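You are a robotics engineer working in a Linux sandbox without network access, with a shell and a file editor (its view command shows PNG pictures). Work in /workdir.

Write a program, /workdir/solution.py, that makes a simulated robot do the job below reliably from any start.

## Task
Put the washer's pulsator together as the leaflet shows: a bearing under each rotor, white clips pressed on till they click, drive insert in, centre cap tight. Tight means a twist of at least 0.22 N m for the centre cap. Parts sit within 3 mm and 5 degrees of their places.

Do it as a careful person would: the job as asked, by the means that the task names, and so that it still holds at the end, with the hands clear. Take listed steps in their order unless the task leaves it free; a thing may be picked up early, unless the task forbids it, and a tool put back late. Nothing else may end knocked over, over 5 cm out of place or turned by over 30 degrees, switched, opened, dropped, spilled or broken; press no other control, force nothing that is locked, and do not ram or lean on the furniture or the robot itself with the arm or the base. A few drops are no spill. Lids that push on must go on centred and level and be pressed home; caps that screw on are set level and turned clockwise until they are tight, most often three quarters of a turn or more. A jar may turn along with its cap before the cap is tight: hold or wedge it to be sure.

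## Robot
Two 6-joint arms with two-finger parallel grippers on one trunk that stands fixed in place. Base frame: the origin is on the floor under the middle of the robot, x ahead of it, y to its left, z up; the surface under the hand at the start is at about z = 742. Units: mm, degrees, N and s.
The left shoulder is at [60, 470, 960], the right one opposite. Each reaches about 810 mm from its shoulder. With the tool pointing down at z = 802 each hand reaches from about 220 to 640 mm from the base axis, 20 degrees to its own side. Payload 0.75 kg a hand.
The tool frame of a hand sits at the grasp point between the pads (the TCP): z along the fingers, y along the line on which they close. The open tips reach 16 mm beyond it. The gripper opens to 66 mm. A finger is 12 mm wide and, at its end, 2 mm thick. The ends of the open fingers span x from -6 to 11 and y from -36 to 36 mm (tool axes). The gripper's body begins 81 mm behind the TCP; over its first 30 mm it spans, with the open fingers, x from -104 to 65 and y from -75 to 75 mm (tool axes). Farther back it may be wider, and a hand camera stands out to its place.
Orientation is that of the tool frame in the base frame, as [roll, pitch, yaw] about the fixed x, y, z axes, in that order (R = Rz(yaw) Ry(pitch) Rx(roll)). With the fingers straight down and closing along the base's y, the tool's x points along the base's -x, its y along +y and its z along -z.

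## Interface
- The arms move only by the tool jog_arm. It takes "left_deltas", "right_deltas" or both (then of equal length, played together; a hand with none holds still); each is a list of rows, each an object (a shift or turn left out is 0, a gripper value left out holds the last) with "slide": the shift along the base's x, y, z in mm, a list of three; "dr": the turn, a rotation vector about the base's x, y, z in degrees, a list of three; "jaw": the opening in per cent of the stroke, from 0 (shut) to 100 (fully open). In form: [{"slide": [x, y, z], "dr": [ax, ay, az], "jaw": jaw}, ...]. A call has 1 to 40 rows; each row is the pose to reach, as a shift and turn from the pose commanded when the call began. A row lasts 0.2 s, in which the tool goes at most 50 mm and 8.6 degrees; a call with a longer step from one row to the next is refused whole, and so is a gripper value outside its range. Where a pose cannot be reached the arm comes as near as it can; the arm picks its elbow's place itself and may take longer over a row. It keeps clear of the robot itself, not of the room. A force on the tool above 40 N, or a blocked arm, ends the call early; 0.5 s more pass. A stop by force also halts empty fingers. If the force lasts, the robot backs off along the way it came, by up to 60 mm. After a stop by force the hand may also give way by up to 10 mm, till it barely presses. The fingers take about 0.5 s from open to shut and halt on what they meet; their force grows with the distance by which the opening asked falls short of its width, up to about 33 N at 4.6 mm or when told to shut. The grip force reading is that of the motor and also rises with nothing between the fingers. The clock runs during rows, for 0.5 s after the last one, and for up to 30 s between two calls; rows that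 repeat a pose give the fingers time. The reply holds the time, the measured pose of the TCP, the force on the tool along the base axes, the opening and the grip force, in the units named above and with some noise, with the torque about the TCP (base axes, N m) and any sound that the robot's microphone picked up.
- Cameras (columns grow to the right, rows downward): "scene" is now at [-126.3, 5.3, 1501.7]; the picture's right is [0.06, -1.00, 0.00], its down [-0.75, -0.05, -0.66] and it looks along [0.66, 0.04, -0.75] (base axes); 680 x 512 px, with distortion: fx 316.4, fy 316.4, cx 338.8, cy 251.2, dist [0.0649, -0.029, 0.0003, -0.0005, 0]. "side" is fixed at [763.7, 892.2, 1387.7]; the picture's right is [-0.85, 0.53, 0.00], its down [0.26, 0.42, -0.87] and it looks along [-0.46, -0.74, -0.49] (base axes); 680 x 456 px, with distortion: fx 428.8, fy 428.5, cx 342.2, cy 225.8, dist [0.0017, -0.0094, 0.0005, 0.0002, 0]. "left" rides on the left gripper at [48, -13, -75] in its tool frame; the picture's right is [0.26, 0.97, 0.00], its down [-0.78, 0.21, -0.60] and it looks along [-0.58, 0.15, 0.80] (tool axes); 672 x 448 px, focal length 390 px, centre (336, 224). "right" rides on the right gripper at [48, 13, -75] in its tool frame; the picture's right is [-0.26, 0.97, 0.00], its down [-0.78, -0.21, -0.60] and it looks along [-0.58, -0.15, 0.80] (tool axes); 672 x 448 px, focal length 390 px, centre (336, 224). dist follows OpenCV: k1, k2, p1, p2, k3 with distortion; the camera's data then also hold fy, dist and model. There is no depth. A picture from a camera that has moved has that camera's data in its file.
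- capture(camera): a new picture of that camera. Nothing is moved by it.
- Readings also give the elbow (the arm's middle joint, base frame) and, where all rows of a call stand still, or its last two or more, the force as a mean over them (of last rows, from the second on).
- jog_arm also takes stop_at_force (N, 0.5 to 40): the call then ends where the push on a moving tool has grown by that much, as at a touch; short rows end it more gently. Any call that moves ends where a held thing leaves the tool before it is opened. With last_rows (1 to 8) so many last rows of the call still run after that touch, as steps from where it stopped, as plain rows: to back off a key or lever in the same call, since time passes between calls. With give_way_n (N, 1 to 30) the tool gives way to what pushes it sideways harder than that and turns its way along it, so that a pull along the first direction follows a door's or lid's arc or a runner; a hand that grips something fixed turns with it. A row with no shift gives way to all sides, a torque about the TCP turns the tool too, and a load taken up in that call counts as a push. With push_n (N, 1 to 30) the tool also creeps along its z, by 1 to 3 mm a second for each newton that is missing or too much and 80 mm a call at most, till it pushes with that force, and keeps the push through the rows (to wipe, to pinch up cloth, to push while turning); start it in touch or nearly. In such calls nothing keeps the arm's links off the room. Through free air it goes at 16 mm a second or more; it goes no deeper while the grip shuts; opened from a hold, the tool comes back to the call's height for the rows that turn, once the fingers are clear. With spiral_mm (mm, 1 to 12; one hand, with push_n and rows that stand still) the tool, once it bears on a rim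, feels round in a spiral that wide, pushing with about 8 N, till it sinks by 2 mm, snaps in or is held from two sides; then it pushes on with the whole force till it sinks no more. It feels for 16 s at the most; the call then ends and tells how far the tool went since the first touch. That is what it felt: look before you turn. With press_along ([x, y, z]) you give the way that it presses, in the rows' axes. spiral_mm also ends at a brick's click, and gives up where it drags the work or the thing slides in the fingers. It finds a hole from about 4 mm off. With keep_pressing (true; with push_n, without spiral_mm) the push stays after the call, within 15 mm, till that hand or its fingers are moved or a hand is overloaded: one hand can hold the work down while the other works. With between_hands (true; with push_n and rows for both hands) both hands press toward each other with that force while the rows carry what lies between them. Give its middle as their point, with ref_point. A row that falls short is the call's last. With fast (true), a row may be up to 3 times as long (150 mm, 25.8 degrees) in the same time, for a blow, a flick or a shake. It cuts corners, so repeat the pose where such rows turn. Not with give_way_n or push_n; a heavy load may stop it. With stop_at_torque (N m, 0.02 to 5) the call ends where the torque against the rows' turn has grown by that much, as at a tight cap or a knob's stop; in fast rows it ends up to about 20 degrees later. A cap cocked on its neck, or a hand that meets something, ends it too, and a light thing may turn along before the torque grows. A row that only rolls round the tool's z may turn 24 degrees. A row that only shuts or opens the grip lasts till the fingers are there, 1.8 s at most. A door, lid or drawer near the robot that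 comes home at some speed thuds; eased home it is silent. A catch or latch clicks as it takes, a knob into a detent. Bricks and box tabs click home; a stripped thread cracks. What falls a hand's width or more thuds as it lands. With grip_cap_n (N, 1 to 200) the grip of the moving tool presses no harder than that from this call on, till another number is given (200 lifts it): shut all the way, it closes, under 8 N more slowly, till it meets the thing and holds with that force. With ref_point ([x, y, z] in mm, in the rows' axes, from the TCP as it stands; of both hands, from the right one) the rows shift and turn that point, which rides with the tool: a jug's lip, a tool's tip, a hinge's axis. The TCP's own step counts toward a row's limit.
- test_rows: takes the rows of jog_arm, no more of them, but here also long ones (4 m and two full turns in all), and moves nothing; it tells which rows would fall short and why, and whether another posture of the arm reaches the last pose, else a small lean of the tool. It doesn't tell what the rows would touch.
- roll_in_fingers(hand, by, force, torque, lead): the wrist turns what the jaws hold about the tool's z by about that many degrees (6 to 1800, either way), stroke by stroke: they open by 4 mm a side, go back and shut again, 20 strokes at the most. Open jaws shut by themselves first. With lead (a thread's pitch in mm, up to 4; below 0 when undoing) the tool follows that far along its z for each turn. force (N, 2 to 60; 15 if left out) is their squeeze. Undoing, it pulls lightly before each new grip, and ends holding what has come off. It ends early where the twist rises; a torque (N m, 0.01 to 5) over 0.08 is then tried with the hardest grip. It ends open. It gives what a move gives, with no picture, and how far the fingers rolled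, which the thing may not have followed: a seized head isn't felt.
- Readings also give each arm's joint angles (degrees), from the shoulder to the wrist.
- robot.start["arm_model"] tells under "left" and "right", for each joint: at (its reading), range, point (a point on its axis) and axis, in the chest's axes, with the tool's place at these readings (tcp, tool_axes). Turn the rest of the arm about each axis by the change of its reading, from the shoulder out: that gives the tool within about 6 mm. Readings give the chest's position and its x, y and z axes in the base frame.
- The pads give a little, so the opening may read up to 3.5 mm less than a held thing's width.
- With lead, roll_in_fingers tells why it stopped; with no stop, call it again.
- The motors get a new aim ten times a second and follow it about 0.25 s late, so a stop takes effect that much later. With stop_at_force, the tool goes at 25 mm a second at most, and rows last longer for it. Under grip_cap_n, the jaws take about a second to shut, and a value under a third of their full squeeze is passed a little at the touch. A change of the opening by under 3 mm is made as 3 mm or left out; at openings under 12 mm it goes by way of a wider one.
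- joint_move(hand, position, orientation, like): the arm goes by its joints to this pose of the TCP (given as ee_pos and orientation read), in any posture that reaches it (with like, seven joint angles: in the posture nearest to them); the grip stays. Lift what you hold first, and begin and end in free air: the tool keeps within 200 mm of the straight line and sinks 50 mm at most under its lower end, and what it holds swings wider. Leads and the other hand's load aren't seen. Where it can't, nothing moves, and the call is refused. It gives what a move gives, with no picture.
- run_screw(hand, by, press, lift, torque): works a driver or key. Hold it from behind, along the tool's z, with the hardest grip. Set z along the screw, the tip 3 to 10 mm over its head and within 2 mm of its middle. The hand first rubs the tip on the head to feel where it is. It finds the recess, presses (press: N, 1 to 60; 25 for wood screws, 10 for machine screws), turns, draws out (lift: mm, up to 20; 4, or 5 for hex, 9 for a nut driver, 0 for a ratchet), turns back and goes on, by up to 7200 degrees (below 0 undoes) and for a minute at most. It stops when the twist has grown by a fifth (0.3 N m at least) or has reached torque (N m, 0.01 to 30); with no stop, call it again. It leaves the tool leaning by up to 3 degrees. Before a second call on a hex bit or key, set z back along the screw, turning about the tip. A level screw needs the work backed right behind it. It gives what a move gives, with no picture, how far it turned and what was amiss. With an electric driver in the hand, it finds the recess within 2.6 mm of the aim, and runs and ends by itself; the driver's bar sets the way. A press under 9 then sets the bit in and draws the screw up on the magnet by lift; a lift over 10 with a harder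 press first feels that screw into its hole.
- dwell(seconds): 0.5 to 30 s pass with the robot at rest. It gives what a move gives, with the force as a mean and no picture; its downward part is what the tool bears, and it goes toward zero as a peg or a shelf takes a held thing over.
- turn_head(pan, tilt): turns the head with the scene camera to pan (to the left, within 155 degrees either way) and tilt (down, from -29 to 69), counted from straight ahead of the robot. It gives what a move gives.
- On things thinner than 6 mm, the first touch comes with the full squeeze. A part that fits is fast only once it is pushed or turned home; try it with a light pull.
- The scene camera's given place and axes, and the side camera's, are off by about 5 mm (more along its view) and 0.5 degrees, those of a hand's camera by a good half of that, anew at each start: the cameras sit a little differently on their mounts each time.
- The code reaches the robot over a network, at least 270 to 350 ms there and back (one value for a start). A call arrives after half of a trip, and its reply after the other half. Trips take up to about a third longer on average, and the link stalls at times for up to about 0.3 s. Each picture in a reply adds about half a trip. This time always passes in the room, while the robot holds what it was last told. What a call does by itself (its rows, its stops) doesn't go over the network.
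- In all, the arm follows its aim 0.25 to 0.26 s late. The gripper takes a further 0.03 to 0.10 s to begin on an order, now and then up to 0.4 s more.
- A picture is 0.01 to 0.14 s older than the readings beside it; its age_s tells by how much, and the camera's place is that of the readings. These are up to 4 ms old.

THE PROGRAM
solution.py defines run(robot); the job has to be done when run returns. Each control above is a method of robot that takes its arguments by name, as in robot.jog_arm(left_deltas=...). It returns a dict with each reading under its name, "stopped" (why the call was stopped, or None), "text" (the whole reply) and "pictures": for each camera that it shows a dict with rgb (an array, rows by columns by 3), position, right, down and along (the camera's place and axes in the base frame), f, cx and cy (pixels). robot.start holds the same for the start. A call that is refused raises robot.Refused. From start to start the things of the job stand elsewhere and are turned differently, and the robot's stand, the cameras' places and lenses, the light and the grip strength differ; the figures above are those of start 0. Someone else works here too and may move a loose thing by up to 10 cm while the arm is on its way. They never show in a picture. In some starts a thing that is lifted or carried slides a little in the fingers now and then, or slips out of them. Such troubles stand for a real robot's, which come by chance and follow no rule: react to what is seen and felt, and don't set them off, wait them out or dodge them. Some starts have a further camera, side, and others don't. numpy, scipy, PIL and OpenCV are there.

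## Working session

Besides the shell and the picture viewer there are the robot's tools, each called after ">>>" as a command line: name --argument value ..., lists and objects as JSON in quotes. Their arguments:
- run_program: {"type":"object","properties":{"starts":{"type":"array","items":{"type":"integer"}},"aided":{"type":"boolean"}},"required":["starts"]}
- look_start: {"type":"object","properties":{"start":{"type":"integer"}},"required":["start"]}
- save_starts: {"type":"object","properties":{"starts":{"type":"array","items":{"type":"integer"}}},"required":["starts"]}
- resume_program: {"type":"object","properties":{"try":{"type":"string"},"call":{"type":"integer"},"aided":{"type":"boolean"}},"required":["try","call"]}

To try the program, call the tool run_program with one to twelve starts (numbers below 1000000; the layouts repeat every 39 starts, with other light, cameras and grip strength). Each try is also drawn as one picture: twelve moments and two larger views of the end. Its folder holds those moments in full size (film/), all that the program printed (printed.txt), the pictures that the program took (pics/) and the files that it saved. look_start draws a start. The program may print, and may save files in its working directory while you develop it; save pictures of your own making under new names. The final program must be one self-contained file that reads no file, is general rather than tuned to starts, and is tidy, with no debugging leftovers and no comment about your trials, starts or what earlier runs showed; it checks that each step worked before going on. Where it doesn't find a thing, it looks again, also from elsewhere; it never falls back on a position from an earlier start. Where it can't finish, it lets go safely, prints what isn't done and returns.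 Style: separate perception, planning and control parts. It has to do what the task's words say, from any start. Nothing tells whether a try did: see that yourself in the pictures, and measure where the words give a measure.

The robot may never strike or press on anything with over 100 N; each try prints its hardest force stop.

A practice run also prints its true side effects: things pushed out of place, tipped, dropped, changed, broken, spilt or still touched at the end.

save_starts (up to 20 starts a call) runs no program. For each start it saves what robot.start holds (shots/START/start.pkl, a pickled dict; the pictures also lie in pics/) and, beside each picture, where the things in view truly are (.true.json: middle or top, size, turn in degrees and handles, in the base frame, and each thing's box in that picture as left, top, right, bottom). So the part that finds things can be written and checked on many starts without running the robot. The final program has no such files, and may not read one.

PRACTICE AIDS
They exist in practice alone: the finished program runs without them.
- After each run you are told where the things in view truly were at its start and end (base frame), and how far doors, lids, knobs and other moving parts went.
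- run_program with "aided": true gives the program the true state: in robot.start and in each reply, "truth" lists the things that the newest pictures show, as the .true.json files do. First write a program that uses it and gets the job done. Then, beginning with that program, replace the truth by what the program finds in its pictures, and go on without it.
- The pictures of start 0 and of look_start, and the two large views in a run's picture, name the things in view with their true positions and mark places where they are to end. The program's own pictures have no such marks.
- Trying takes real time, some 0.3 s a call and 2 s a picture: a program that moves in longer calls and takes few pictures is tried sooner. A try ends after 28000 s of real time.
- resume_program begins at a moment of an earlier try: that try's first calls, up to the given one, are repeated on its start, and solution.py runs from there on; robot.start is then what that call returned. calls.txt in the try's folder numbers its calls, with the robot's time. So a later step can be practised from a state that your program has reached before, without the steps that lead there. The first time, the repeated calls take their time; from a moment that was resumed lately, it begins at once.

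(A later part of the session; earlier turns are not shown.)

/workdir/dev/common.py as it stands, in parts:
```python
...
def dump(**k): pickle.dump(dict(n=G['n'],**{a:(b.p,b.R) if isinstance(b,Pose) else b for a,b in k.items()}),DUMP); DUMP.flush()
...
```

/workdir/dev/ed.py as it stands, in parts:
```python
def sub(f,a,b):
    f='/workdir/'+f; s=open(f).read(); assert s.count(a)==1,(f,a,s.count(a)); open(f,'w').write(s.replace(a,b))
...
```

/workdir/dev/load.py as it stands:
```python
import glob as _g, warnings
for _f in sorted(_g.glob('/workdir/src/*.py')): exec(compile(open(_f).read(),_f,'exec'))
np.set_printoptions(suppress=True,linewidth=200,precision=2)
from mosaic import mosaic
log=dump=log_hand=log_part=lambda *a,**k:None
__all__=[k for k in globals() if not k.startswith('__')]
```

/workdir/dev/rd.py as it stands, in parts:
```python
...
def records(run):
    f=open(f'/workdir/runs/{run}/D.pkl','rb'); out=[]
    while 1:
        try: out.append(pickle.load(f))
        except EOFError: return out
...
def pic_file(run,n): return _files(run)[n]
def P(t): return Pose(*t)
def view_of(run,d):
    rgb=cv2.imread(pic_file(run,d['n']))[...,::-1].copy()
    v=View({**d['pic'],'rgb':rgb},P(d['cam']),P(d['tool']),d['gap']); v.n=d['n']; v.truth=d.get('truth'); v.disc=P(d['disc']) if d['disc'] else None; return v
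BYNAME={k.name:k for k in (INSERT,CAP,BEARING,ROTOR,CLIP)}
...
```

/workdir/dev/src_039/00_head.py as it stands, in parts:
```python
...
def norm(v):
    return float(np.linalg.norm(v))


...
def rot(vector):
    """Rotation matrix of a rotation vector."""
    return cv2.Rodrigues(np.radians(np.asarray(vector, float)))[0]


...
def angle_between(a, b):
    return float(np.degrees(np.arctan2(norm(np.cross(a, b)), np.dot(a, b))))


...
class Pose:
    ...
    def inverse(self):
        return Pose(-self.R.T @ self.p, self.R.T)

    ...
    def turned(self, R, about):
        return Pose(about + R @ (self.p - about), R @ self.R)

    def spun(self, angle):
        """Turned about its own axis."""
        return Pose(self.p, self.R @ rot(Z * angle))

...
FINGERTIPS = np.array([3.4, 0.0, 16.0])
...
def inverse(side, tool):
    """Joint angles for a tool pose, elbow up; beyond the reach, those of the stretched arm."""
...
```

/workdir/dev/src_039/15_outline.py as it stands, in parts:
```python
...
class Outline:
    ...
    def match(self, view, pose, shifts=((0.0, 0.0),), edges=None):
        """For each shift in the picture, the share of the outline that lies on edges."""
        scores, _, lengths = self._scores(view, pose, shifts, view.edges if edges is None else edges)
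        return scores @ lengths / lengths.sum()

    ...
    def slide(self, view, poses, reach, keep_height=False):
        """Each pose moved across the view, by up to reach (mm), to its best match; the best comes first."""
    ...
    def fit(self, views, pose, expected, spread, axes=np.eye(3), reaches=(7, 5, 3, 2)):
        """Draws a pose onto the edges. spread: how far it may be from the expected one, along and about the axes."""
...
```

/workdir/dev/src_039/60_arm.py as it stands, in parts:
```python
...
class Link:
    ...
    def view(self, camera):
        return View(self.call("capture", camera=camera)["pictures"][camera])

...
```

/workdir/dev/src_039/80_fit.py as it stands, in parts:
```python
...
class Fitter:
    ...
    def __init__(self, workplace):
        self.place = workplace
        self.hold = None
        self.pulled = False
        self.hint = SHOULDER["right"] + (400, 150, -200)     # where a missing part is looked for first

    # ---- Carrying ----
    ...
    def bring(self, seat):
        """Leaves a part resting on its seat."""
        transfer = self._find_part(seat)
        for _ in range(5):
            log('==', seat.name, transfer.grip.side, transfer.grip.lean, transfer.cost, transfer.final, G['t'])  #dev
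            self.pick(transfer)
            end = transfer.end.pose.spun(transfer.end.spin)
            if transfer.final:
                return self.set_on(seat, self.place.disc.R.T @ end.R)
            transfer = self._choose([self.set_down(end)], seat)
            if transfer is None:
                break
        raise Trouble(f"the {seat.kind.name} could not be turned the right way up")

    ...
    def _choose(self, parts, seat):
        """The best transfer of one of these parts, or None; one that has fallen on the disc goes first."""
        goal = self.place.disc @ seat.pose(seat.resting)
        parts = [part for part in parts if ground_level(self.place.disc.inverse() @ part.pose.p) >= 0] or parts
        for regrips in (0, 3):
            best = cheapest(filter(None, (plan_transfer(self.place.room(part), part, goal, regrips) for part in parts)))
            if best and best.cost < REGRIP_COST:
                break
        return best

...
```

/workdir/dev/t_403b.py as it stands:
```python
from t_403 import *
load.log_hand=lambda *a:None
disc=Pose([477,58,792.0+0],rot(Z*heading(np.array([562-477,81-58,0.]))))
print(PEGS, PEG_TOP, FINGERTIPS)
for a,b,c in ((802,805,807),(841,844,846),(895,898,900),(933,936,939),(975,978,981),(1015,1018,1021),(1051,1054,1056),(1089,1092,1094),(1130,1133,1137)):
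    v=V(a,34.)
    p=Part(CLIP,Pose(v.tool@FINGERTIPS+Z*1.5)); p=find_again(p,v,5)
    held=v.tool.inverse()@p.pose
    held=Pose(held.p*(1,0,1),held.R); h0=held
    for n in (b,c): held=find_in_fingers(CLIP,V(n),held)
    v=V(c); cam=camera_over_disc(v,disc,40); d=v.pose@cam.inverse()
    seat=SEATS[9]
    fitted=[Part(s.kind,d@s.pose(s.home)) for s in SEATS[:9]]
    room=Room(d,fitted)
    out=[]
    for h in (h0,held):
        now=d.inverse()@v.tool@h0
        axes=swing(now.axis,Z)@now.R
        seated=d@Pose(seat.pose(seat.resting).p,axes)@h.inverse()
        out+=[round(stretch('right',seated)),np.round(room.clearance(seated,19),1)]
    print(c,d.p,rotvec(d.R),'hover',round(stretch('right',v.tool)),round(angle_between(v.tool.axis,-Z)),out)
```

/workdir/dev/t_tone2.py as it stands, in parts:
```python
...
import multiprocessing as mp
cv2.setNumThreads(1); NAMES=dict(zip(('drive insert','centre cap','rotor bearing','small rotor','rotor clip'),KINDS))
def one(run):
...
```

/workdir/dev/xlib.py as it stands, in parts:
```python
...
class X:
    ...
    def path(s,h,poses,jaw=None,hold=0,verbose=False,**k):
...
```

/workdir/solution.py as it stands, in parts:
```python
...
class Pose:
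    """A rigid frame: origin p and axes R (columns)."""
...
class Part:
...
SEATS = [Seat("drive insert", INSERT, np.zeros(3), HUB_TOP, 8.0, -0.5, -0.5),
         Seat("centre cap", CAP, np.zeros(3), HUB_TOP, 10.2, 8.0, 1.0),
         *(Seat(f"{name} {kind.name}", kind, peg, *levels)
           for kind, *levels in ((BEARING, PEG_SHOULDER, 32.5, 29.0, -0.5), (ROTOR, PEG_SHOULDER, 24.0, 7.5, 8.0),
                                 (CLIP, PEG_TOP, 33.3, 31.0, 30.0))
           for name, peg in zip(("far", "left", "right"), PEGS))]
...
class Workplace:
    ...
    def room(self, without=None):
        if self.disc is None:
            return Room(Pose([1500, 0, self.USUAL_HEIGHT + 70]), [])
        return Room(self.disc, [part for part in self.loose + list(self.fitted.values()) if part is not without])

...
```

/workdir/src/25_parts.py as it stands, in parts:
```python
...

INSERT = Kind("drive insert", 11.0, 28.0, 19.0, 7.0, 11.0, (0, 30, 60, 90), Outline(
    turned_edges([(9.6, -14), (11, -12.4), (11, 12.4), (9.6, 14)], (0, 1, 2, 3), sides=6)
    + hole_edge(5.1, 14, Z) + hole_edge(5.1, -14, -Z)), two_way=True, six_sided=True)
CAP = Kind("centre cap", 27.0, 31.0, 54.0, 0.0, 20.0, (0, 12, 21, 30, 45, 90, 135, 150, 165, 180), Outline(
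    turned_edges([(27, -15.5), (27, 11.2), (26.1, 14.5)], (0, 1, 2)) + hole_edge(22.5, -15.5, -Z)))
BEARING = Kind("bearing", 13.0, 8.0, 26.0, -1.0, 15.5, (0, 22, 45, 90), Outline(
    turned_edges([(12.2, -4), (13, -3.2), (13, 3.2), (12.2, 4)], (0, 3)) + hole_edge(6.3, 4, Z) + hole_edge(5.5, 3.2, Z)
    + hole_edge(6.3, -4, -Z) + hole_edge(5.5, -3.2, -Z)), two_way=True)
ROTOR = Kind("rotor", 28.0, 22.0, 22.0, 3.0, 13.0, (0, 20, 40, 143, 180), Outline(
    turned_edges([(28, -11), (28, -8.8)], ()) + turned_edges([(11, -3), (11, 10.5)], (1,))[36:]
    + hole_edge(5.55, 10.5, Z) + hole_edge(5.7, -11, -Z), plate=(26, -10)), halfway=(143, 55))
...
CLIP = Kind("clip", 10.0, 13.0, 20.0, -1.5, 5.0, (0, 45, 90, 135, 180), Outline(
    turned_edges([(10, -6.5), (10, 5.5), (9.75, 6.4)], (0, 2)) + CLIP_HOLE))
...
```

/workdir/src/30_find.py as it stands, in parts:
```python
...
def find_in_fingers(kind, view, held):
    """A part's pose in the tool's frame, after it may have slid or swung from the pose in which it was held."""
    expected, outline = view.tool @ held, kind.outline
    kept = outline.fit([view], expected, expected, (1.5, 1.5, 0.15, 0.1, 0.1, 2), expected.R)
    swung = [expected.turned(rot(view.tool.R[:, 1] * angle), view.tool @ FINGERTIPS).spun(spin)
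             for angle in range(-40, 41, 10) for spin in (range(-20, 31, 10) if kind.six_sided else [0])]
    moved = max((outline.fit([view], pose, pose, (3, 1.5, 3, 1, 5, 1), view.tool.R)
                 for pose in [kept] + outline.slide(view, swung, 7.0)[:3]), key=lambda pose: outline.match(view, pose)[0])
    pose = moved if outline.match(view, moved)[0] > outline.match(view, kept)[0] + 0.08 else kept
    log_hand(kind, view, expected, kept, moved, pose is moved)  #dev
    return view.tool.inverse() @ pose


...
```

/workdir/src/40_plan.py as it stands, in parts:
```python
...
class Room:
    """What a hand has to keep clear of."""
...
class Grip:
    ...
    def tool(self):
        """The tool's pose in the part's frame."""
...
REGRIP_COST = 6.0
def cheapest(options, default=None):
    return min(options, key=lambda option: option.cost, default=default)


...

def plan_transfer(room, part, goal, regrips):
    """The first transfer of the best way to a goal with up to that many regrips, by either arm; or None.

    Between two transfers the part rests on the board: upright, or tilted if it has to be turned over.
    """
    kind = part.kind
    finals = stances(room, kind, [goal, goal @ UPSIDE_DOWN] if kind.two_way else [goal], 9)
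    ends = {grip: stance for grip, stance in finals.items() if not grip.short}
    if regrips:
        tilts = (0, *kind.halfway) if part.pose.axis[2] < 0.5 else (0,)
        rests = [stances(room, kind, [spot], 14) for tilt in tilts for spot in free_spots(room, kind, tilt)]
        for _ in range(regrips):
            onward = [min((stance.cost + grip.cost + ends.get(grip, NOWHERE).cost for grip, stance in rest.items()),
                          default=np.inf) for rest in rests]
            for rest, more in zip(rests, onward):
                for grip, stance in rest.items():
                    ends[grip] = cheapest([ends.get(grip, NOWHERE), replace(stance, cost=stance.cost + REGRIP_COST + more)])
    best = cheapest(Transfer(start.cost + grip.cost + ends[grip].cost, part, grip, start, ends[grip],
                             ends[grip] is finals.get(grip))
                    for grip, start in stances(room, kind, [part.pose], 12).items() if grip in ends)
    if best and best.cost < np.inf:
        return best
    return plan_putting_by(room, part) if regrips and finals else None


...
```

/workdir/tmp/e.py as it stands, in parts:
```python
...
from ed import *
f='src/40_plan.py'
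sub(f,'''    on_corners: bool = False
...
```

```bash
cd /workdir/dev && export OMP_NUM_THREADS=1 && cp -r ../src src_043 && cat > t_hand2.py <<'E'
from rd import *
import time
NAMES={'rotor bearing':BEARING,'small rotor':ROTOR,'rotor clip':CLIP,'drive insert':INSERT,'centre cap':CAP}
def cands(kind,view,held):
    expected, outline = view.tool @ held, kind.outline
    kept = outline.fit([view], expected, expected, (1.5, 1.5, 0.15, 0.1, 0.1, 2), expected.R)
    swung = [expected.turned(rot(view.tool.R[:, 1] * angle), view.tool @ FINGERTIPS).spun(spin)
             for angle in range(-40, 41, 10) for spin in (range(-20, 31, 10) if kind.six_sided else [0])]
    c=[kept]+[outline.fit([view], pose, pose, (3, 1.5, 3, 1, 5, 1), view.tool.R) for pose in [kept] + outline.slide(view, swung, 7.0)[:3]]
    return [(p,outline.match(view,p)[0],angle_between(p.axis,expected.axis)) for p in c]
def choose(c,w):
    m=max(c[1:],key=lambda x:x[1]-w*x[2])
    return m if m[1]-w*m[2]>c[0][1]+0.08 else c[0]
WS=(0,0.008,0.015)
out=[]
runs=sorted(os.path.basename(os.path.dirname(f)) for f in glob.glob('/workdir/runs/*/D.pkl') if os.path.basename(os.path.dirname(f))[:3] in('036','038','039','041'))
for run in runs[int(sys.argv[1])::2]:
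    try: rec=records(run); pic_file(run,[d for d in rec if d['tag']=='look'][0]['n'])
    except Exception as e: print(run,'skip',repr(e)[:60]); continue
    last=None; prev=None
    for d in rec:
        if d['tag']=='look': last=d
        elif d['tag']=='fit' and d['what']=='hand':
            v=view_of(run,last); k=BYNAME[d['kind']]; e=v.tool.inverse()@P(d['expected'])
            first=prev is None or norm(prev.p-e.p)>1e-4
            if first: held={w:e for w in WS}
            prev=v.tool.inverse()@P(d['pose'])
            memo={}; row=dict(run=run,n=d['n'],kind=k.name,first=first,res={})
            for w in WS:
                key=tuple(held[w].p.round(6))
                if key not in memo: memo[key]=cands(k,v,held[w])
                p,m,a=choose(memo[key],w); held[w]=v.tool.inverse()@p; row['res'][w]=(p.p,p.axis,m,a,memo[key][0][1])
            l=[t for t in v.truth or [] if NAMES.get(t['name']) is k]
            t=min(l,key=lambda t:norm(t['centre']-p.p),default=None)
            if t and norm(t['centre']-p.p)<25: row['true']=(np.array(t['centre']),t.get('tilt',0))
            out.append(row)
    pickle.dump(out,open(f'/workdir/tmp/hand{sys.argv[1]}.pkl','wb'))
print('done',len(out))
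E
(python3 t_hand2.py 0 & python3 t_hand2.py 1; wait) 2>&1 | tail -20
```

```text
Traceback (most recent call last):
  File "/workdir/dev/t_hand2.py", line 24, in <module>
    v=view_of(run,last); k=BYNAME[d['kind']]; e=v.tool.inverse()@P(d['expected'])
  File "/workdir/dev/rd.py", line 18, in view_of
    rgb=cv2.imread(pic_file(run,d['n']))[...,::-1].copy()
                   ~~~~~~~~^^^^^^^^^^^^
  File "/workdir/dev/rd.py", line 15, in pic_file
    def pic_file(run,n): return _files(run)[n]
                                ~~~~~~~~~~~^^^
KeyError: 1554
done 616
```

```bash
cd /workdir/dev && export OMP_NUM_THREADS=1 && cat > t_hand3.py <<'E'
from rd import *
rows=sum((pickle.load(open(f'/workdir/tmp/hand{i}.pkl','rb')) for i in (0,1)),[])
print(len(rows))
for kind in BYNAME:
    rs=[r for r in rows if r['kind']==kind and 'true' in r]
    for w in (0,0.008,0.015):
        def te(r):
            t=angle_between(r['res'][w][1],Z); tt=r['true'][1]
            return min(abs(t-tt),abs(180-t-tt)) if BYNAME[kind].two_way else abs(t-tt)
        e=np.array([te(r) for r in rs]); z=np.array([(r['res'][w][0]-r['true'][0])[2] for r in rs])
        print(f'{kind:13}',w,len(rs),'tilt err mean %.2f p95 %.1f >7: %d >12: %d'%(e.mean(),np.percentile(e,95),(e>7).sum(),(e>12).sum()),'z sd %.2f'%z.std())
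for r in rows:
    a,b=r['res'][0],r['res'][0.015]
    if r['kind']!='clip' and (angle_between(a[1],b[1])>4 or norm(a[0]-b[0])>2): print(r['run'],r['n'],r['kind'],'old tilt %.0f m %.2f | new tilt %.0f m %.2f | true'%(angle_between(a[1],Z),a[2],angle_between(b[1],Z),b[2]),r.get('true',(0,None))[1],(a[0]-b[0]).round(1))
E
python3 t_hand3.py
```

```text
1174
drive insert  0 125 tilt err mean 0.36 p95 0.9 >7: 0 >12: 0 z sd 1.39
drive insert  0.008 125 tilt err mean 0.37 p95 0.9 >7: 0 >12: 0 z sd 1.38
drive insert  0.015 125 tilt err mean 0.44 p95 1.5 >7: 0 >12: 0 z sd 1.38
centre cap    0 121 tilt err mean 0.89 p95 4.8 >7: 3 >12: 0 z sd 1.20
centre cap    0.008 121 tilt err mean 0.71 p95 3.2 >7: 0 >12: 0 z sd 1.18
centre cap    0.015 121 tilt err mean 0.67 p95 3.2 >7: 0 >12: 0 z sd 1.18
bearing       0 230 tilt err mean 0.67 p95 2.0 >7: 0 >12: 0 z sd 1.39
bearing       0.008 230 tilt err mean 0.66 p95 2.0 >7: 0 >12: 0 z sd 1.38
bearing       0.015 230 tilt err mean 0.69 p95 2.0 >7: 0 >12: 0 z sd 1.41
rotor         0 319 tilt err mean 0.33 p95 0.9 >7: 0 >12: 0 z sd 1.39
rotor         0.008 319 tilt err mean 0.33 p95 0.9 >7: 0 >12: 0 z sd 1.39
rotor         0.015 319 tilt err mean 0.33 p95 0.9 >7: 0 >12: 0 z sd 1.39
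clip          0 345 tilt err mean 1.44 p95 6.3 >7: 16 >12: 10 z sd 1.67
clip          0.008 345 tilt err mean 0.62 p95 2.6 >7: 1 >12: 0 z sd 1.41
clip          0.015 345 tilt err mean 0.59 p95 2.3 >7: 2 >12: 0 z sd 1.37
039_start120 358 drive insert old tilt 176 m 0.71 | new tilt 178 m 0.57 | true 4 [ 0.   1.2 -0. ]
039_start244 196 drive insert old tilt 6 m 0.82 | new tilt 0 m 0.66 | true 174 [1.2 0.6 0.1]
039_start255 238 centre cap old tilt 28 m 0.86 | new tilt 19 m 0.76 | true 19 [-0.1  1.   0.2]
039_start255 240 centre cap old tilt 0 m 0.87 | new tilt 10 m 0.78 | true 11 [ 0.1  1.  -0.2]
041_start198 295 centre cap old tilt 6 m 0.90 | new tilt 0 m 0.80 | true 1 [-0.5 -0.4  0. ]
041_start198 537 bearing old tilt 5 m 0.78 | new tilt 2 m 0.68 | true 0 [-0.5 -0.3 -1.2]
041_start198 540 bearing old tilt 0 m 0.84 | new tilt 7 m 0.81 | true 5 [ 0.3 -0.2 -1.2]
036_start132 374 centre cap old tilt 8 m 0.95 | new tilt 0 m 0.80 | true 0 [-0.7 -0.4  0.1]
036_start132 412 centre cap old tilt 0 m 0.92 | new tilt 8 m 0.82 | true 4 [-0.7 -0.1 -0.2]
039_start243 690 bearing old tilt 23 m 0.85 | new tilt 28 m 0.72 | true 23 [0.9 0.2 1.6]
039_start243 692 bearing old tilt 0 m 0.87 | new tilt 5 m 0.72 | true 1 [0.2 0.1 1.7]
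```

```bash
cd /workdir && export OMP_NUM_THREADS=1 && python3 - <<'E'
import sys; sys.path.insert(0,'dev')
from ed import *
sub('src/30_find.py','''    """A part's pose in the tool's frame, after it may have slid or swung from the pose in which it was held."""
    expected, outline''','''    """A part's pose in the tool's frame, after it may have slid or swung from the pose in which it was held.

    A swing hardly changes the outline of a part seen end-on, so the wider it is, the better it has to match.
    """
    def merit(pose):
        return outline.match(view, pose)[0] - 0.01 * angle_between(pose.axis, expected.axis)

    expected, outline''')
sub('src/30_find.py','''[:3]), key=lambda pose: outline.match(view, pose)[0])
    pose = moved if outline.match(view, moved)[0] > outline.match(view, kept)[0] + 0.08 else kept''','''[:3]), key=merit)
    pose = moved if merit(moved) > merit(kept) + 0.08 else kept''')
sub('src/40_plan.py','''def plan_transfer(room, part, goal, regrips):''','''def plan_transfer(room, part, goal, regrips, failed):''')
sub('src/40_plan.py','''or tilted if it has to be turned over.
    """''','''or tilted if it has to be turned over.
    Grips like those that have failed at this goal cost more with each failure.
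    """''')
sub('src/40_plan.py','''    ends = {grip: stance for grip, stance in finals.items() if not grip.short}
''','''    for grip, stance in finals.items():
        stance.cost += sum(other.side == grip.side and abs(other.lean - grip.lean) <= 5 for other in failed) ** 2 / 2
    ends = {grip: stance for grip, stance in finals.items() if not grip.short}
''')
sub('src/80_fit.py','''        self.pulled = False
''','''        self.pulled = False
        self.tried = {seat: [] for seat in SEATS}            # the grips with which a part was brought there
''')
sub('src/80_fit.py','''            if transfer.final:
''','''            if transfer.final:
                self.tried[seat].append(transfer.grip)
''')
sub('src/80_fit.py','''            best = cheapest(filter(None, (plan_transfer(self.place.room(part), part, goal, regrips) for part in parts)))
''','''            best = cheapest(filter(None, (plan_transfer(self.place.room(part), part, goal, regrips, self.tried[seat])
                                          for part in parts)))
''')
E
grep -n "plan_transfer" src/*.py | cut -c1-120; diff -r src dev/src_043 | grep -c '^[<>]'
cd dev && python3 t_403b.py | tail -9 | cut -c1-170 && python3 - <<'E'
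from rd import *
import time
disc=Pose([481,53,784.5],rot(Z*16.2))
fitted=[Part(s.kind,disc@s.pose(s.home)) for s in SEATS[:9]]
part=Part(CLIP,Pose([510,-235,784.5-28+6.5])); seat=SEATS[9]; goal=disc@seat.pose(seat.resting); failed=[]
for i in range(8):
    for regrips in (0,3):
        t=plan_transfer(Room(disc,fitted),part,goal,regrips,failed)
        if t and t.cost<REGRIP_COST: break
    print(i,t.grip.side,t.grip.lean,round(t.cost,2),t.final)
    if not t.final: break
    failed.append(t.grip)
E
cd .. && sh dev/build.sh final && python3 -m pyflakes solution.py 2>&1 | head -3; grep -n "log(\|dump(\|open(\|truth" solution.py | head
```

```text
src/40_plan.py:194:def plan_transfer(room, part, goal, regrips, failed):
src/80_fit.py:115:            best = cheapest(filter(None, (plan_transfer(self.place.room(part), part, goal, regrips, se
22
807 [481.06  53.37 784.49] [-3.01 -1.12 16.18] hover 569 35 [567, array([ 2.5, 50. ]), 567, array([ 2.5, 50. ])]
846 [481.41  53.17 784.34] [-3.01 -1.17 16.17] hover 569 35 [566, array([ 1.7, 50. ]), 566, array([ 2., 50.])]
900 [481.39  53.29 784.18] [-3.01 -1.2  16.17] hover 568 35 [568, array([ 2.5, 50. ]), 567, array([ 0.8, 50. ])]
939 [481.36  53.37 784.4 ] [-2.95 -1.2  16.16] hover 570 35 [570, array([ 2.8, 50. ]), 595, array([ 0., 50.])]
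981 [481.54  52.89 784.51] [-2.98 -1.1  16.17] hover 570 34 [570, array([ 3.9, 50. ]), 570, array([ 4.1, 50. ])]
1021 [481.53  53.26 784.42] [-2.98 -1.2  16.16] hover 570 35 [569, array([ 3.5, 50. ]), 569, array([ 3.6, 50. ])]
1056 [481.56  53.49 784.37] [-3.   -1.19 16.16] hover 571 34 [567, array([ 2.7, 50. ]), 568, array([ 2.6, 50. ])]
1094 [481.34  53.4  784.49] [-3.01 -1.14 16.18] hover 570 34 [568, array([ 2.2, 50. ]), 568, array([ 2.1, 50. ])]
1137 [481.51  53.19 784.36] [-3.   -1.17 16.17] hover 569 34 [569, array([ 2.7, 50. ]), 569, array([ 2.7, 50. ])]
0 right -35 1.42 True
1 right -35 1.92 True
2 right -45 2.38 True
3 right 30 2.87 True
4 right -45 2.88 True
5 right 30 3.37 True
6 right -35 3.42 True
7 right -45 4.38 True
1928 solution.py
python3.13: No module named pyflakes
239:        logs = np.log(cv2.GaussianBlur(self.rgb.astype(np.float32), (0, 0), 0.8) + 25)
1164:    return places[np.argmax(np.log(company) - np.linalg.norm(places - hint, axis=1) / 150)]
```

>>> run_program --starts '[403,412,413,414,415,416,417,418,419,420,421,422]'

```text
start 403: the program ran to its end; ended at 1894 s after 925 calls; force stops 0; side effects: none; picture: runs/044_start403/film.png
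truly, at the start (base frame, mm): rotor bearing middle [326.0, 241.0, 767.0], turned -75.0 degrees; small rotor middle [246.0, 393.0, 770.0], turned 15.0 degrees; rotor bearing middle [413.0, 264.0, 767.0], turned -75.0 degrees; small rotor middle [337.0, 462.0, 768.0], turned 67.0 degrees; rotor bearing middle [500.0, 287.0, 767.0], turned -75.0 degrees; small rotor middle [338.0, 362.0, 770.0], turned 179.0 degrees; drive insert middle [469.0, -349.0, 773.0], turned 117.0 degrees; rotor clip middle [558.0, -340.0, 765.0], turned 109.0 degrees; rotor clip middle [515.0, -250.0, 765.0], turned -172.0 degrees; rotor clip middle [370.0, -154.0, 765.0], turned -112.0 degrees; centre cap middle [670.0, -131.0, 774.0], turned 28.0 degrees; pulsator disc middle [478.0, 59.0, 792.0], turned -75.0 degrees; pulsator parts board middle [478.0, 59.0, 760.0], turned -75.0 degrees
truly, at the end (base frame, mm): small rotor middle [417.0, 123.0, 804.0], turned 44.0 degrees; small rotor middle [452.0, -25.0, 804.0], turned 115.0 degrees; small rotor middle [562.0, 80.0, 804.0], turned -77.0 degrees; rotor clip middle [452.0, -25.0, 822.0], turned 166.0 degrees; rotor clip middle [416.0, 123.0, 822.0], turned -58.0 degrees; rotor clip middle [562.0, 80.0, 822.0], turned -70.0 degrees; centre cap middle [477.0, 59.0, 802.0], turned 68.0 degrees

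start 412: the program ran to its end; ended at 2107 s after 988 calls; force stops 0; side effects: none; picture: runs/044_start412/film.png
truly, at the start (base frame, mm): rotor bearing middle [389.0, 366.0, 764.0], turned -90.0 degrees; small rotor middle [346.0, 510.0, 767.0], turned -109.0 degrees; rotor bearing middle [479.0, 366.0, 764.0], turned -90.0 degrees; small rotor middle [465.0, 563.0, 767.0], turned -83.0 degrees; rotor bearing middle [569.0, 367.0, 764.0], turned -90.0 degrees; small rotor middle [606.0, 549.0, 767.0], turned 84.0 degrees; drive insert middle [403.0, -243.0, 770.0], turned -115.0 degrees; rotor clip middle [649.0, -126.0, 763.0], turned -177.0 degrees; rotor clip middle [301.0, -235.0, 751.0], turned -130.0 degrees; rotor clip middle [306.0, -157.0, 751.0], turned -144.0 degrees; centre cap middle [410.0, -129.0, 772.0], turned 66.0 degrees; pulsator disc middle [490.0, 151.0, 789.0], turned -90.0 degrees; pulsator parts board middle [490.0, 151.0, 757.0], turned -90.0 degrees
truly, at the end (base frame, mm): small rotor middle [579.0, 149.0, 801.0], turned -20.0 degrees; small rotor middle [449.0, 228.0, 801.0], turned 21.0 degrees; small rotor middle [445.0, 76.0, 801.0], turned 37.0 degrees; rotor clip middle [448.0, 229.0, 819.0], turned 121.0 degrees; rotor clip middle [444.0, 76.0, 819.0], turned 46.0 degrees; rotor clip middle [578.0, 149.0, 819.0], turned -58.0 degrees; centre cap middle [490.0, 151.0, 799.0], turned -44.0 degrees

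start 413: the program ran to its end; ended at 2003 s after 949 calls; force stops 0; side effects: none; picture: runs/044_start413/film.png
truly, at the start (base frame, mm): rotor bearing middle [409.0, 241.0, 754.0], turned -87.0 degrees; small rotor middle [372.0, 387.0, 757.0], turned 13.0 degrees; rotor bearing middle [499.0, 245.0, 754.0], turned -87.0 degrees; small rotor middle [466.0, 401.0, 757.0], turned -27.0 degrees; rotor bearing middle [589.0, 250.0, 754.0], turned -87.0 degrees; small rotor middle [676.0, 367.0, 754.0], turned 17.0 degrees; drive insert middle [599.0, -216.0, 760.0], turned -178.0 degrees; rotor clip middle [495.0, -342.0, 753.0], turned 138.0 degrees; rotor clip middle [681.0, -269.0, 753.0], turned -19.0 degrees; rotor clip middle [578.0, -136.0, 753.0], turned 170.0 degrees; centre cap middle [359.0, -236.0, 758.0], turned 87.0 degrees; pulsator disc middle [519.0, 31.0, 780.0], turned -87.0 degrees; pulsator parts board middle [519.0, 31.0, 747.0], turned -87.0 degrees
truly, at the end (base frame, mm): small rotor middle [473.0, 106.0, 791.0], turned 60.0 degrees; small rotor middle [607.0, 34.0, 791.0], turned 20.0 degrees; small rotor middle [478.0, -46.0, 791.0], turned -68.0 degrees; rotor clip middle [607.0, 35.0, 810.0], turned -174.0 degrees; rotor clip middle [473.0, 107.0, 810.0], turned 58.0 degrees; rotor clip middle [477.0, -46.0, 810.0], turned -173.0 degrees; centre cap middle [519.0, 32.0, 790.0], turned -92.0 degrees

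start 414: the program ran to its end; ended at 1927 s after 960 calls; force stops 0; side effects: none; picture: runs/044_start414/film.png
truly, at the start (base frame, mm): rotor bearing middle [392.0, 258.0, 757.0], turned -85.0 degrees; small rotor middle [359.0, 319.0, 760.0], turned 100.0 degrees; rotor bearing middle [482.0, 265.0, 757.0], turned -85.0 degrees; small rotor middle [507.0, 349.0, 760.0], turned 27.0 degrees; rotor bearing middle [572.0, 272.0, 757.0], turned -85.0 degrees; small rotor middle [634.0, 451.0, 760.0], turned 103.0 degrees; drive insert middle [329.0, -118.0, 751.0], turned -117.0 degrees; rotor clip middle [566.0, -218.0, 756.0], turned -176.0 degrees; rotor clip middle [310.0, 79.0, 744.0], turned 177.0 degrees; rotor clip middle [458.0, -208.0, 756.0], turned 180.0 degrees; centre cap middle [497.0, -270.0, 765.0], turned 169.0 degrees; pulsator disc middle [509.0, 52.0, 782.0], turned -85.0 degrees; pulsator parts board middle [509.0, 52.0, 750.0], turned -85.0 degrees
truly, at the end (base frame, mm): small rotor middle [469.0, -27.0, 795.0], turned -149.0 degrees; small rotor middle [598.0, 55.0, 794.0], turned 90.0 degrees; small rotor middle [462.0, 125.0, 794.0], turned -14.0 degrees; rotor clip middle [469.0, -27.0, 812.0], turned -112.0 degrees; rotor clip middle [597.0, 56.0, 812.0], turned 75.0 degrees; rotor clip middle [461.0, 125.0, 812.0], turned -87.0 degrees; centre cap middle [509.0, 51.0, 792.0], turned -145.0 degrees

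start 415: the program ran to its end; ended at 1889 s after 874 calls; force stops 0; side effects: none; picture: runs/044_start415/film.png
truly, at the start (base frame, mm): rotor bearing middle [400.0, 344.0, 764.0], turned -83.0 degrees; small rotor middle [659.0, 516.0, 762.0], turned -67.0 degrees; rotor bearing middle [489.0, 356.0, 764.0], turned -83.0 degrees; small rotor middle [470.0, 435.0, 767.0], turned 44.0 degrees; rotor bearing middle [578.0, 367.0, 764.0], turned -83.0 degrees; small rotor middle [651.0, 368.0, 767.0], turned -105.0 degrees; drive insert middle [423.0, -145.0, 770.0], turned -87.0 degrees; rotor clip middle [582.0, -182.0, 762.0], turned 46.0 degrees; rotor clip middle [447.0, -49.0, 762.0], turned -79.0 degrees; rotor clip middle [344.0, 47.0, 750.0], turned -132.0 degrees; centre cap middle [684.0, -222.0, 771.0], turned 43.0 degrees; pulsator disc middle [526.0, 144.0, 789.0], turned -83.0 degrees; pulsator parts board middle [526.0, 144.0, 757.0], turned -83.0 degrees
truly, at the end (base frame, mm): rotor bearing middle [613.0, 153.0, 786.0], turned 123.0 degrees; small rotor middle [491.0, 64.0, 801.0], turned -152.0 degrees; rotor bearing middle [474.0, 215.0, 786.0], turned -21.0 degrees; small rotor middle [614.0, 153.0, 801.0], turned 125.0 degrees; rotor bearing middle [490.0, 64.0, 786.0], turned 163.0 degrees; small rotor middle [474.0, 216.0, 801.0], turned 126.0 degrees; drive insert middle [526.0, 144.0, 796.0], turned -25.0 degrees; rotor clip middle [490.0, 64.0, 819.0], turned 99.0 degrees; rotor clip middle [474.0, 215.0, 819.0], turned 153.0 degrees; rotor clip middle [614.0, 153.0, 819.0], turned 158.0 degrees; centre cap middle [526.0, 144.0, 799.0], turned -111.0 degrees
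left bearing: the left arm stopped: stopped in row 5 (left hand): the held thing left the tool; the commanded pose is now the measured one

start 416: the program ran to its end; ended at 2338 s after 1151 calls; force stops 0; side effects: none; picture: runs/044_start416/film.png
truly, at the start (base frame, mm): rotor bearing middle [390.0, 267.0, 768.0], turned -93.0 degrees; small rotor middle [494.0, 344.0, 771.0], turned 54.0 degrees; rotor bearing middle [480.0, 261.0, 768.0], turned -93.0 degrees; small rotor middle [315.0, 390.0, 766.0], turned 141.0 degrees; rotor bearing middle [570.0, 256.0, 768.0], turned -93.0 degrees; small rotor middle [609.0, 400.0, 771.0], turned 107.0 degrees; drive insert middle [285.0, -1.0, 762.0], turned -42.0 degrees; rotor clip middle [288.0, -242.0, 754.0], turned 48.0 degrees; rotor clip middle [525.0, -374.0, 766.0], turned -114.0 degrees; rotor clip middle [461.0, -334.0, 766.0], turned 89.0 degrees; centre cap middle [540.0, -260.0, 775.0], turned -67.0 degrees; pulsator disc middle [477.0, 46.0, 793.0], turned -93.0 degrees; pulsator parts board middle [477.0, 46.0, 761.0], turned -93.0 degrees
truly, at the end (base frame, mm): small rotor middle [565.0, 39.0, 805.0], turned -87.0 degrees; small rotor middle [427.0, -26.0, 805.0], turned -77.0 degrees; small rotor middle [439.0, 125.0, 805.0], turned -33.0 degrees; rotor clip middle [427.0, -26.0, 823.0], turned 118.0 degrees; rotor clip middle [564.0, 39.0, 823.0], turned -176.0 degrees; rotor clip middle [439.0, 126.0, 823.0], turned -9.0 degrees; centre cap middle [477.0, 46.0, 803.0], turned 10.0 degrees

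start 417: the program ran to its end; ended at 1914 s after 973 calls; force stops 0; side effects: none; picture: runs/044_start417/film.png
truly, at the start (base frame, mm): rotor bearing middle [355.0, 236.0, 752.0], turned -82.0 degrees; small rotor middle [525.0, 374.0, 755.0], turned -29.0 degrees; rotor bearing middle [445.0, 248.0, 752.0], turned -82.0 degrees; small rotor middle [284.0, 229.0, 752.0], turned 68.0 degrees; rotor bearing middle [534.0, 261.0, 752.0], turned -82.0 degrees; small rotor middle [410.0, 461.0, 752.0], turned 71.0 degrees; drive insert middle [647.0, -163.0, 758.0], turned -89.0 degrees; rotor clip middle [592.0, -309.0, 751.0], turned 102.0 degrees; rotor clip middle [379.0, -342.0, 751.0], turned -124.0 degrees; rotor clip middle [448.0, -169.0, 751.0], turned 66.0 degrees; centre cap middle [536.0, -237.0, 760.0], turned 117.0 degrees; pulsator disc middle [484.0, 37.0, 777.0], turned -82.0 degrees; pulsator parts board middle [484.0, 37.0, 745.0], turned -82.0 degrees
truly, at the end (base frame, mm): small rotor middle [571.0, 48.0, 789.0], turned -126.0 degrees; small rotor middle [451.0, -45.0, 790.0], turned 163.0 degrees; small rotor middle [431.0, 106.0, 789.0], turned -13.0 degrees; drive insert middle [484.0, 36.0, 784.0], turned -23.0 degrees; rotor clip middle [451.0, -45.0, 807.0], turned 124.0 degrees; rotor clip middle [571.0, 48.0, 807.0], turned 155.0 degrees; rotor clip middle [430.0, 106.0, 807.0], turned 146.0 degrees; centre cap middle [484.0, 36.0, 787.0], turned 173.0 degrees

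start 418: the program ran to its end; ended at 1750 s after 842 calls; force stops 0; side effects: none; picture: runs/044_start418/film.png
truly, at the start (base frame, mm): rotor bearing middle [269.0, 326.0, 754.0], turned -76.0 degrees; small rotor middle [469.0, 565.0, 757.0], turned -169.0 degrees; rotor bearing middle [356.0, 348.0, 754.0], turned -76.0 degrees; small rotor middle [328.0, 460.0, 757.0], turned -59.0 degrees; rotor bearing middle [444.0, 370.0, 754.0], turned -76.0 degrees; small rotor middle [532.0, 381.0, 754.0], turned 16.0 degrees; drive insert middle [378.0, -166.0, 760.0], turned -22.0 degrees; rotor clip middle [302.0, -109.0, 740.0], turned -154.0 degrees; rotor clip middle [398.0, -279.0, 752.0], turned -173.0 degrees; rotor clip middle [416.0, -62.0, 752.0], turned -69.0 degrees; centre cap middle [560.0, -125.0, 761.0], turned -155.0 degrees; pulsator disc middle [419.0, 142.0, 779.0], turned -76.0 degrees; pulsator parts board middle [419.0, 142.0, 747.0], turned -76.0 degrees
truly, at the end (base frame, mm): small rotor middle [504.0, 162.0, 791.0], turned 172.0 degrees; small rotor middle [359.0, 207.0, 791.0], turned -45.0 degrees; small rotor middle [393.0, 59.0, 791.0], turned -148.0 degrees; rotor clip middle [393.0, 58.0, 809.0], turned -112.0 degrees; rotor clip middle [359.0, 207.0, 809.0], turned 130.0 degrees; rotor clip middle [505.0, 162.0, 809.0], turned 1.0 degrees; centre cap middle [419.0, 143.0, 789.0], turned -98.0 degrees

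start 419: the program ran to its end; ended at 1975 s after 961 calls; force stops 1, the hardest at 46 N; side effects: none; picture: runs/044_start419/film.png
truly, at the start (base frame, mm): rotor bearing middle [310.0, 238.0, 768.0], turned -84.0 degrees; small rotor middle [447.0, 454.0, 771.0], turned 46.0 degrees; rotor bearing middle [399.0, 248.0, 768.0], turned -84.0 degrees; small rotor middle [250.0, 436.0, 771.0], turned -152.0 degrees; rotor bearing middle [489.0, 258.0, 768.0], turned -84.0 degrees; small rotor middle [573.0, 281.0, 769.0], turned -174.0 degrees; drive insert middle [586.0, -146.0, 774.0], turned 136.0 degrees; rotor clip middle [497.0, -394.0, 758.0], turned 174.0 degrees; rotor clip middle [512.0, -151.0, 766.0], turned 30.0 degrees; rotor clip middle [608.0, -193.0, 766.0], turned -98.0 degrees; centre cap middle [327.0, -366.0, 775.0], turned 175.0 degrees; pulsator disc middle [433.0, 36.0, 793.0], turned -84.0 degrees; pulsator parts board middle [433.0, 36.0, 761.0], turned -84.0 degrees; teal t-shirt middle [749.0, -289.0, 777.0], its own corners (two of the hem, then the upper outer ends) [[802.0, -268.0, 749.0], [796.0, -332.0, 749.0], [768.0, -388.0, 749.0], [703.0, -279.0, 749.0]], the middle of its top edge [760.0, -343.0, 775.0], 21% lying open
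truly, at the end (base frame, mm): small rotor middle [520.0, 46.0, 805.0], turned -98.0 degrees; small rotor middle [381.0, 108.0, 805.0], turned -131.0 degrees; small rotor middle [396.0, -43.0, 805.0], turned 135.0 degrees; rotor clip middle [397.0, -44.0, 823.0], turned -35.0 degrees; rotor clip middle [381.0, 108.0, 823.0], turned 22.0 degrees; rotor clip middle [520.0, 46.0, 823.0], turned -46.0 degrees; centre cap middle [433.0, 37.0, 803.0], turned 15.0 degrees
far bearing: the left arm stopped: stopped in row 4 (left hand): the force on the tool passed its limit at 46 N (the readings are from after the stop); the commanded pose is now the measured one

start 420: the program ran to its end; ended at 1765 s after 830 calls; force stops 0; side effects: none; picture: runs/044_start420/film.png
truly, at the start (base frame, mm): rotor bearing middle [344.0, 211.0, 753.0], turned -96.0 degrees; small rotor middle [516.0, 391.0, 756.0], turned -173.0 degrees; rotor bearing middle [433.0, 202.0, 753.0], turned -96.0 degrees; small rotor middle [352.0, 332.0, 756.0], turned 155.0 degrees; rotor bearing middle [523.0, 193.0, 753.0], turned -96.0 degrees; small rotor middle [626.0, 349.0, 755.0], turned -113.0 degrees; drive insert middle [361.0, -406.0, 759.0], turned -165.0 degrees; rotor clip middle [583.0, -211.0, 740.0], turned -111.0 degrees; rotor clip middle [240.0, -385.0, 752.0], turned 107.0 degrees; rotor clip middle [547.0, -294.0, 752.0], turned -83.0 degrees; centre cap middle [331.0, -198.0, 761.0], turned 75.0 degrees; pulsator disc middle [422.0, -13.0, 779.0], turned -96.0 degrees; pulsator parts board middle [422.0, -13.0, 746.0], turned -96.0 degrees
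truly, at the end (base frame, mm): rotor bearing middle [369.0, -83.0, 775.0], turned -2.0 degrees; small rotor middle [509.0, -23.0, 791.0], turned -136.0 degrees; rotor bearing middle [388.0, 69.0, 775.0], turned 19.0 degrees; small rotor middle [388.0, 68.0, 790.0], turned 174.0 degrees; rotor bearing middle [509.0, -23.0, 776.0], turned -37.0 degrees; small rotor middle [369.0, -83.0, 790.0], turned 134.0 degrees; rotor clip middle [369.0, -82.0, 809.0], turned 64.0 degrees; rotor clip middle [509.0, -23.0, 809.0], turned -81.0 degrees; rotor clip middle [388.0, 69.0, 809.0], turned -152.0 degrees; centre cap middle [422.0, -12.0, 789.0], turned -67.0 degrees

start 421: the program ran to its end; ended at 1650 s after 805 calls; force stops 0; side effects: none; picture: runs/044_start421/film.png
truly, at the start (base frame, mm): rotor bearing middle [438.0, 262.0, 761.0], turned -100.0 degrees; small rotor middle [641.0, 427.0, 764.0], turned -21.0 degrees; rotor bearing middle [527.0, 247.0, 761.0], turned -100.0 degrees; small rotor middle [372.0, 359.0, 758.0], turned -47.0 degrees; rotor bearing middle [616.0, 232.0, 761.0], turned -100.0 degrees; small rotor middle [707.0, 264.0, 763.0], turned 143.0 degrees; drive insert middle [391.0, -373.0, 767.0], turned -37.0 degrees; rotor clip middle [425.0, -128.0, 759.0], turned -38.0 degrees; rotor clip middle [659.0, -153.0, 747.0], turned 176.0 degrees; rotor clip middle [550.0, -373.0, 759.0], turned 3.0 degrees; centre cap middle [475.0, -208.0, 768.0], turned -56.0 degrees; pulsator disc middle [501.0, 33.0, 786.0], turned -100.0 degrees; pulsator parts board middle [501.0, 33.0, 754.0], turned -100.0 degrees
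truly, at the end (base frame, mm): small rotor middle [588.0, 16.0, 798.0], turned -122.0 degrees; small rotor middle [473.0, 116.0, 798.0], turned 18.0 degrees; small rotor middle [444.0, -33.0, 798.0], turned 141.0 degrees; drive insert middle [501.0, 33.0, 793.0], turned 138.0 degrees; rotor clip middle [587.0, 16.0, 816.0], turned 31.0 degrees; rotor clip middle [443.0, -33.0, 816.0], turned 153.0 degrees; rotor clip middle [473.0, 116.0, 816.0], turned 111.0 degrees; centre cap middle [501.0, 33.0, 796.0], turned -127.0 degrees

start 422: the program ran to its end; ended at 1704 s after 808 calls; force stops 1, the hardest at 43 N; side effects: none; picture: runs/044_start422/film.png
truly, at the start (base frame, mm): rotor bearing middle [397.0, 187.0, 757.0], turned -102.0 degrees; small rotor middle [672.0, 290.0, 760.0], turned 57.0 degrees; rotor bearing middle [485.0, 169.0, 757.0], turned -102.0 degrees; small rotor middle [518.0, 358.0, 760.0], turned 113.0 degrees; rotor bearing middle [573.0, 150.0, 757.0], turned -102.0 degrees; small rotor middle [529.0, 229.0, 760.0], turned 130.0 degrees; drive insert middle [373.0, -255.0, 763.0], turned -137.0 degrees; rotor clip middle [416.0, -345.0, 756.0], turned 99.0 degrees; rotor clip middle [513.0, -340.0, 756.0], turned 128.0 degrees; rotor clip middle [349.0, -355.0, 756.0], turned -51.0 degrees; centre cap middle [237.0, -249.0, 763.0], turned 144.0 degrees; pulsator disc middle [451.0, -44.0, 783.0], turned -102.0 degrees; pulsator parts board middle [451.0, -44.0, 750.0], turned -102.0 degrees
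truly, at the end (base frame, mm): small rotor middle [391.0, -109.0, 794.0], turned -30.0 degrees; small rotor middle [537.0, -64.0, 794.0], turned -4.0 degrees; small rotor middle [426.0, 39.0, 794.0], turned 28.0 degrees; drive insert middle [451.0, -45.0, 789.0], turned 17.0 degrees; rotor clip middle [425.0, 40.0, 812.0], turned -16.0 degrees; rotor clip middle [391.0, -109.0, 812.0], turned 116.0 degrees; rotor clip middle [537.0, -64.0, 812.0], turned 161.0 degrees; centre cap middle [451.0, -44.0, 793.0], turned -44.0 degrees
far bearing: the right arm stopped: stopped in row 3 (right hand): the force on the tool passed its limit at 43 N (the readings are from after the stop); the commanded pose is now the measured one
```

```bash
cd /workdir && export OMP_NUM_THREADS=1 && cmp solution.py runs/044_start422/solution.py && echo "same as run 044" && cp solution.py dev/solution_044.py; grep -nE "#dev|truth|pickle|[^_a-z.]open\(|imread|imwrite|TODO" solution.py; grep -n "print(" solution.py; sed -n 1,20p solution.py; for d in runs/044_*; do echo "$d: $(cut -c1-110 $d/printed.txt 2>/dev/null | tr '\n' '|')"; done
python3 - <<'E'
import cv2,glob,os,numpy as np
ims=[]
for d in sorted(glob.glob('runs/044_*')):
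    f=max(glob.glob(d+'/pics/*.png'),key=lambda f:int(os.path.basename(f).split('_')[0]))
    im=cv2.resize(cv2.imread(f),None,fx=.6,fy=.6,interpolation=cv2.INTER_AREA); cv2.putText(im,d[-3:],(5,22),0,.7,(0,255,255),2); ims.append(im)
cv2.imwrite('tmp/ends044.png',np.vstack([np.hstack(ims[i:i+4]) for i in (0,4,8)]))
E
```

```text
same as run 044
1616:                print(f"drawing the work nearer: {trouble}")
1910:                print(f"{seat.name}: {trouble}")
1924:        print(f"Stopped: {trouble}. Not done: {', '.join(seat.name for seat in todo)}.")
"""Assembles a washer's pulsator in the leaflet's order: insert, cap, bearings, rotors, clips.

Units are mm, degrees and N. The file has four parts: geometry, perception, planning, control.
"""
from contextlib import suppress
from dataclasses import dataclass, replace
from functools import cached_property
from itertools import product

import cv2
import numpy as np
from scipy import ndimage
from scipy.optimize import least_squares
from scipy.spatial import ConvexHull, cKDTree

# ======================================================================================
# Geometry
# ======================================================================================

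X, Y, Z = np.eye(3)
runs/044_start403: 
runs/044_start412: 
runs/044_start413: 
runs/044_start414: 
runs/044_start415: left bearing: the left arm stopped: stopped in row 5 (left hand): the held thing left the tool; the commanded |
runs/044_start416: 
runs/044_start417: 
runs/044_start418: 
runs/044_start419: far bearing: the left arm stopped: stopped in row 4 (left hand): the force on the tool passed its limit at 46 |
runs/044_start420: 
runs/044_start421: 
runs/044_start422: far bearing: the right arm stopped: stopped in row 3 (right hand): the force on the tool passed its limit at 4|
```

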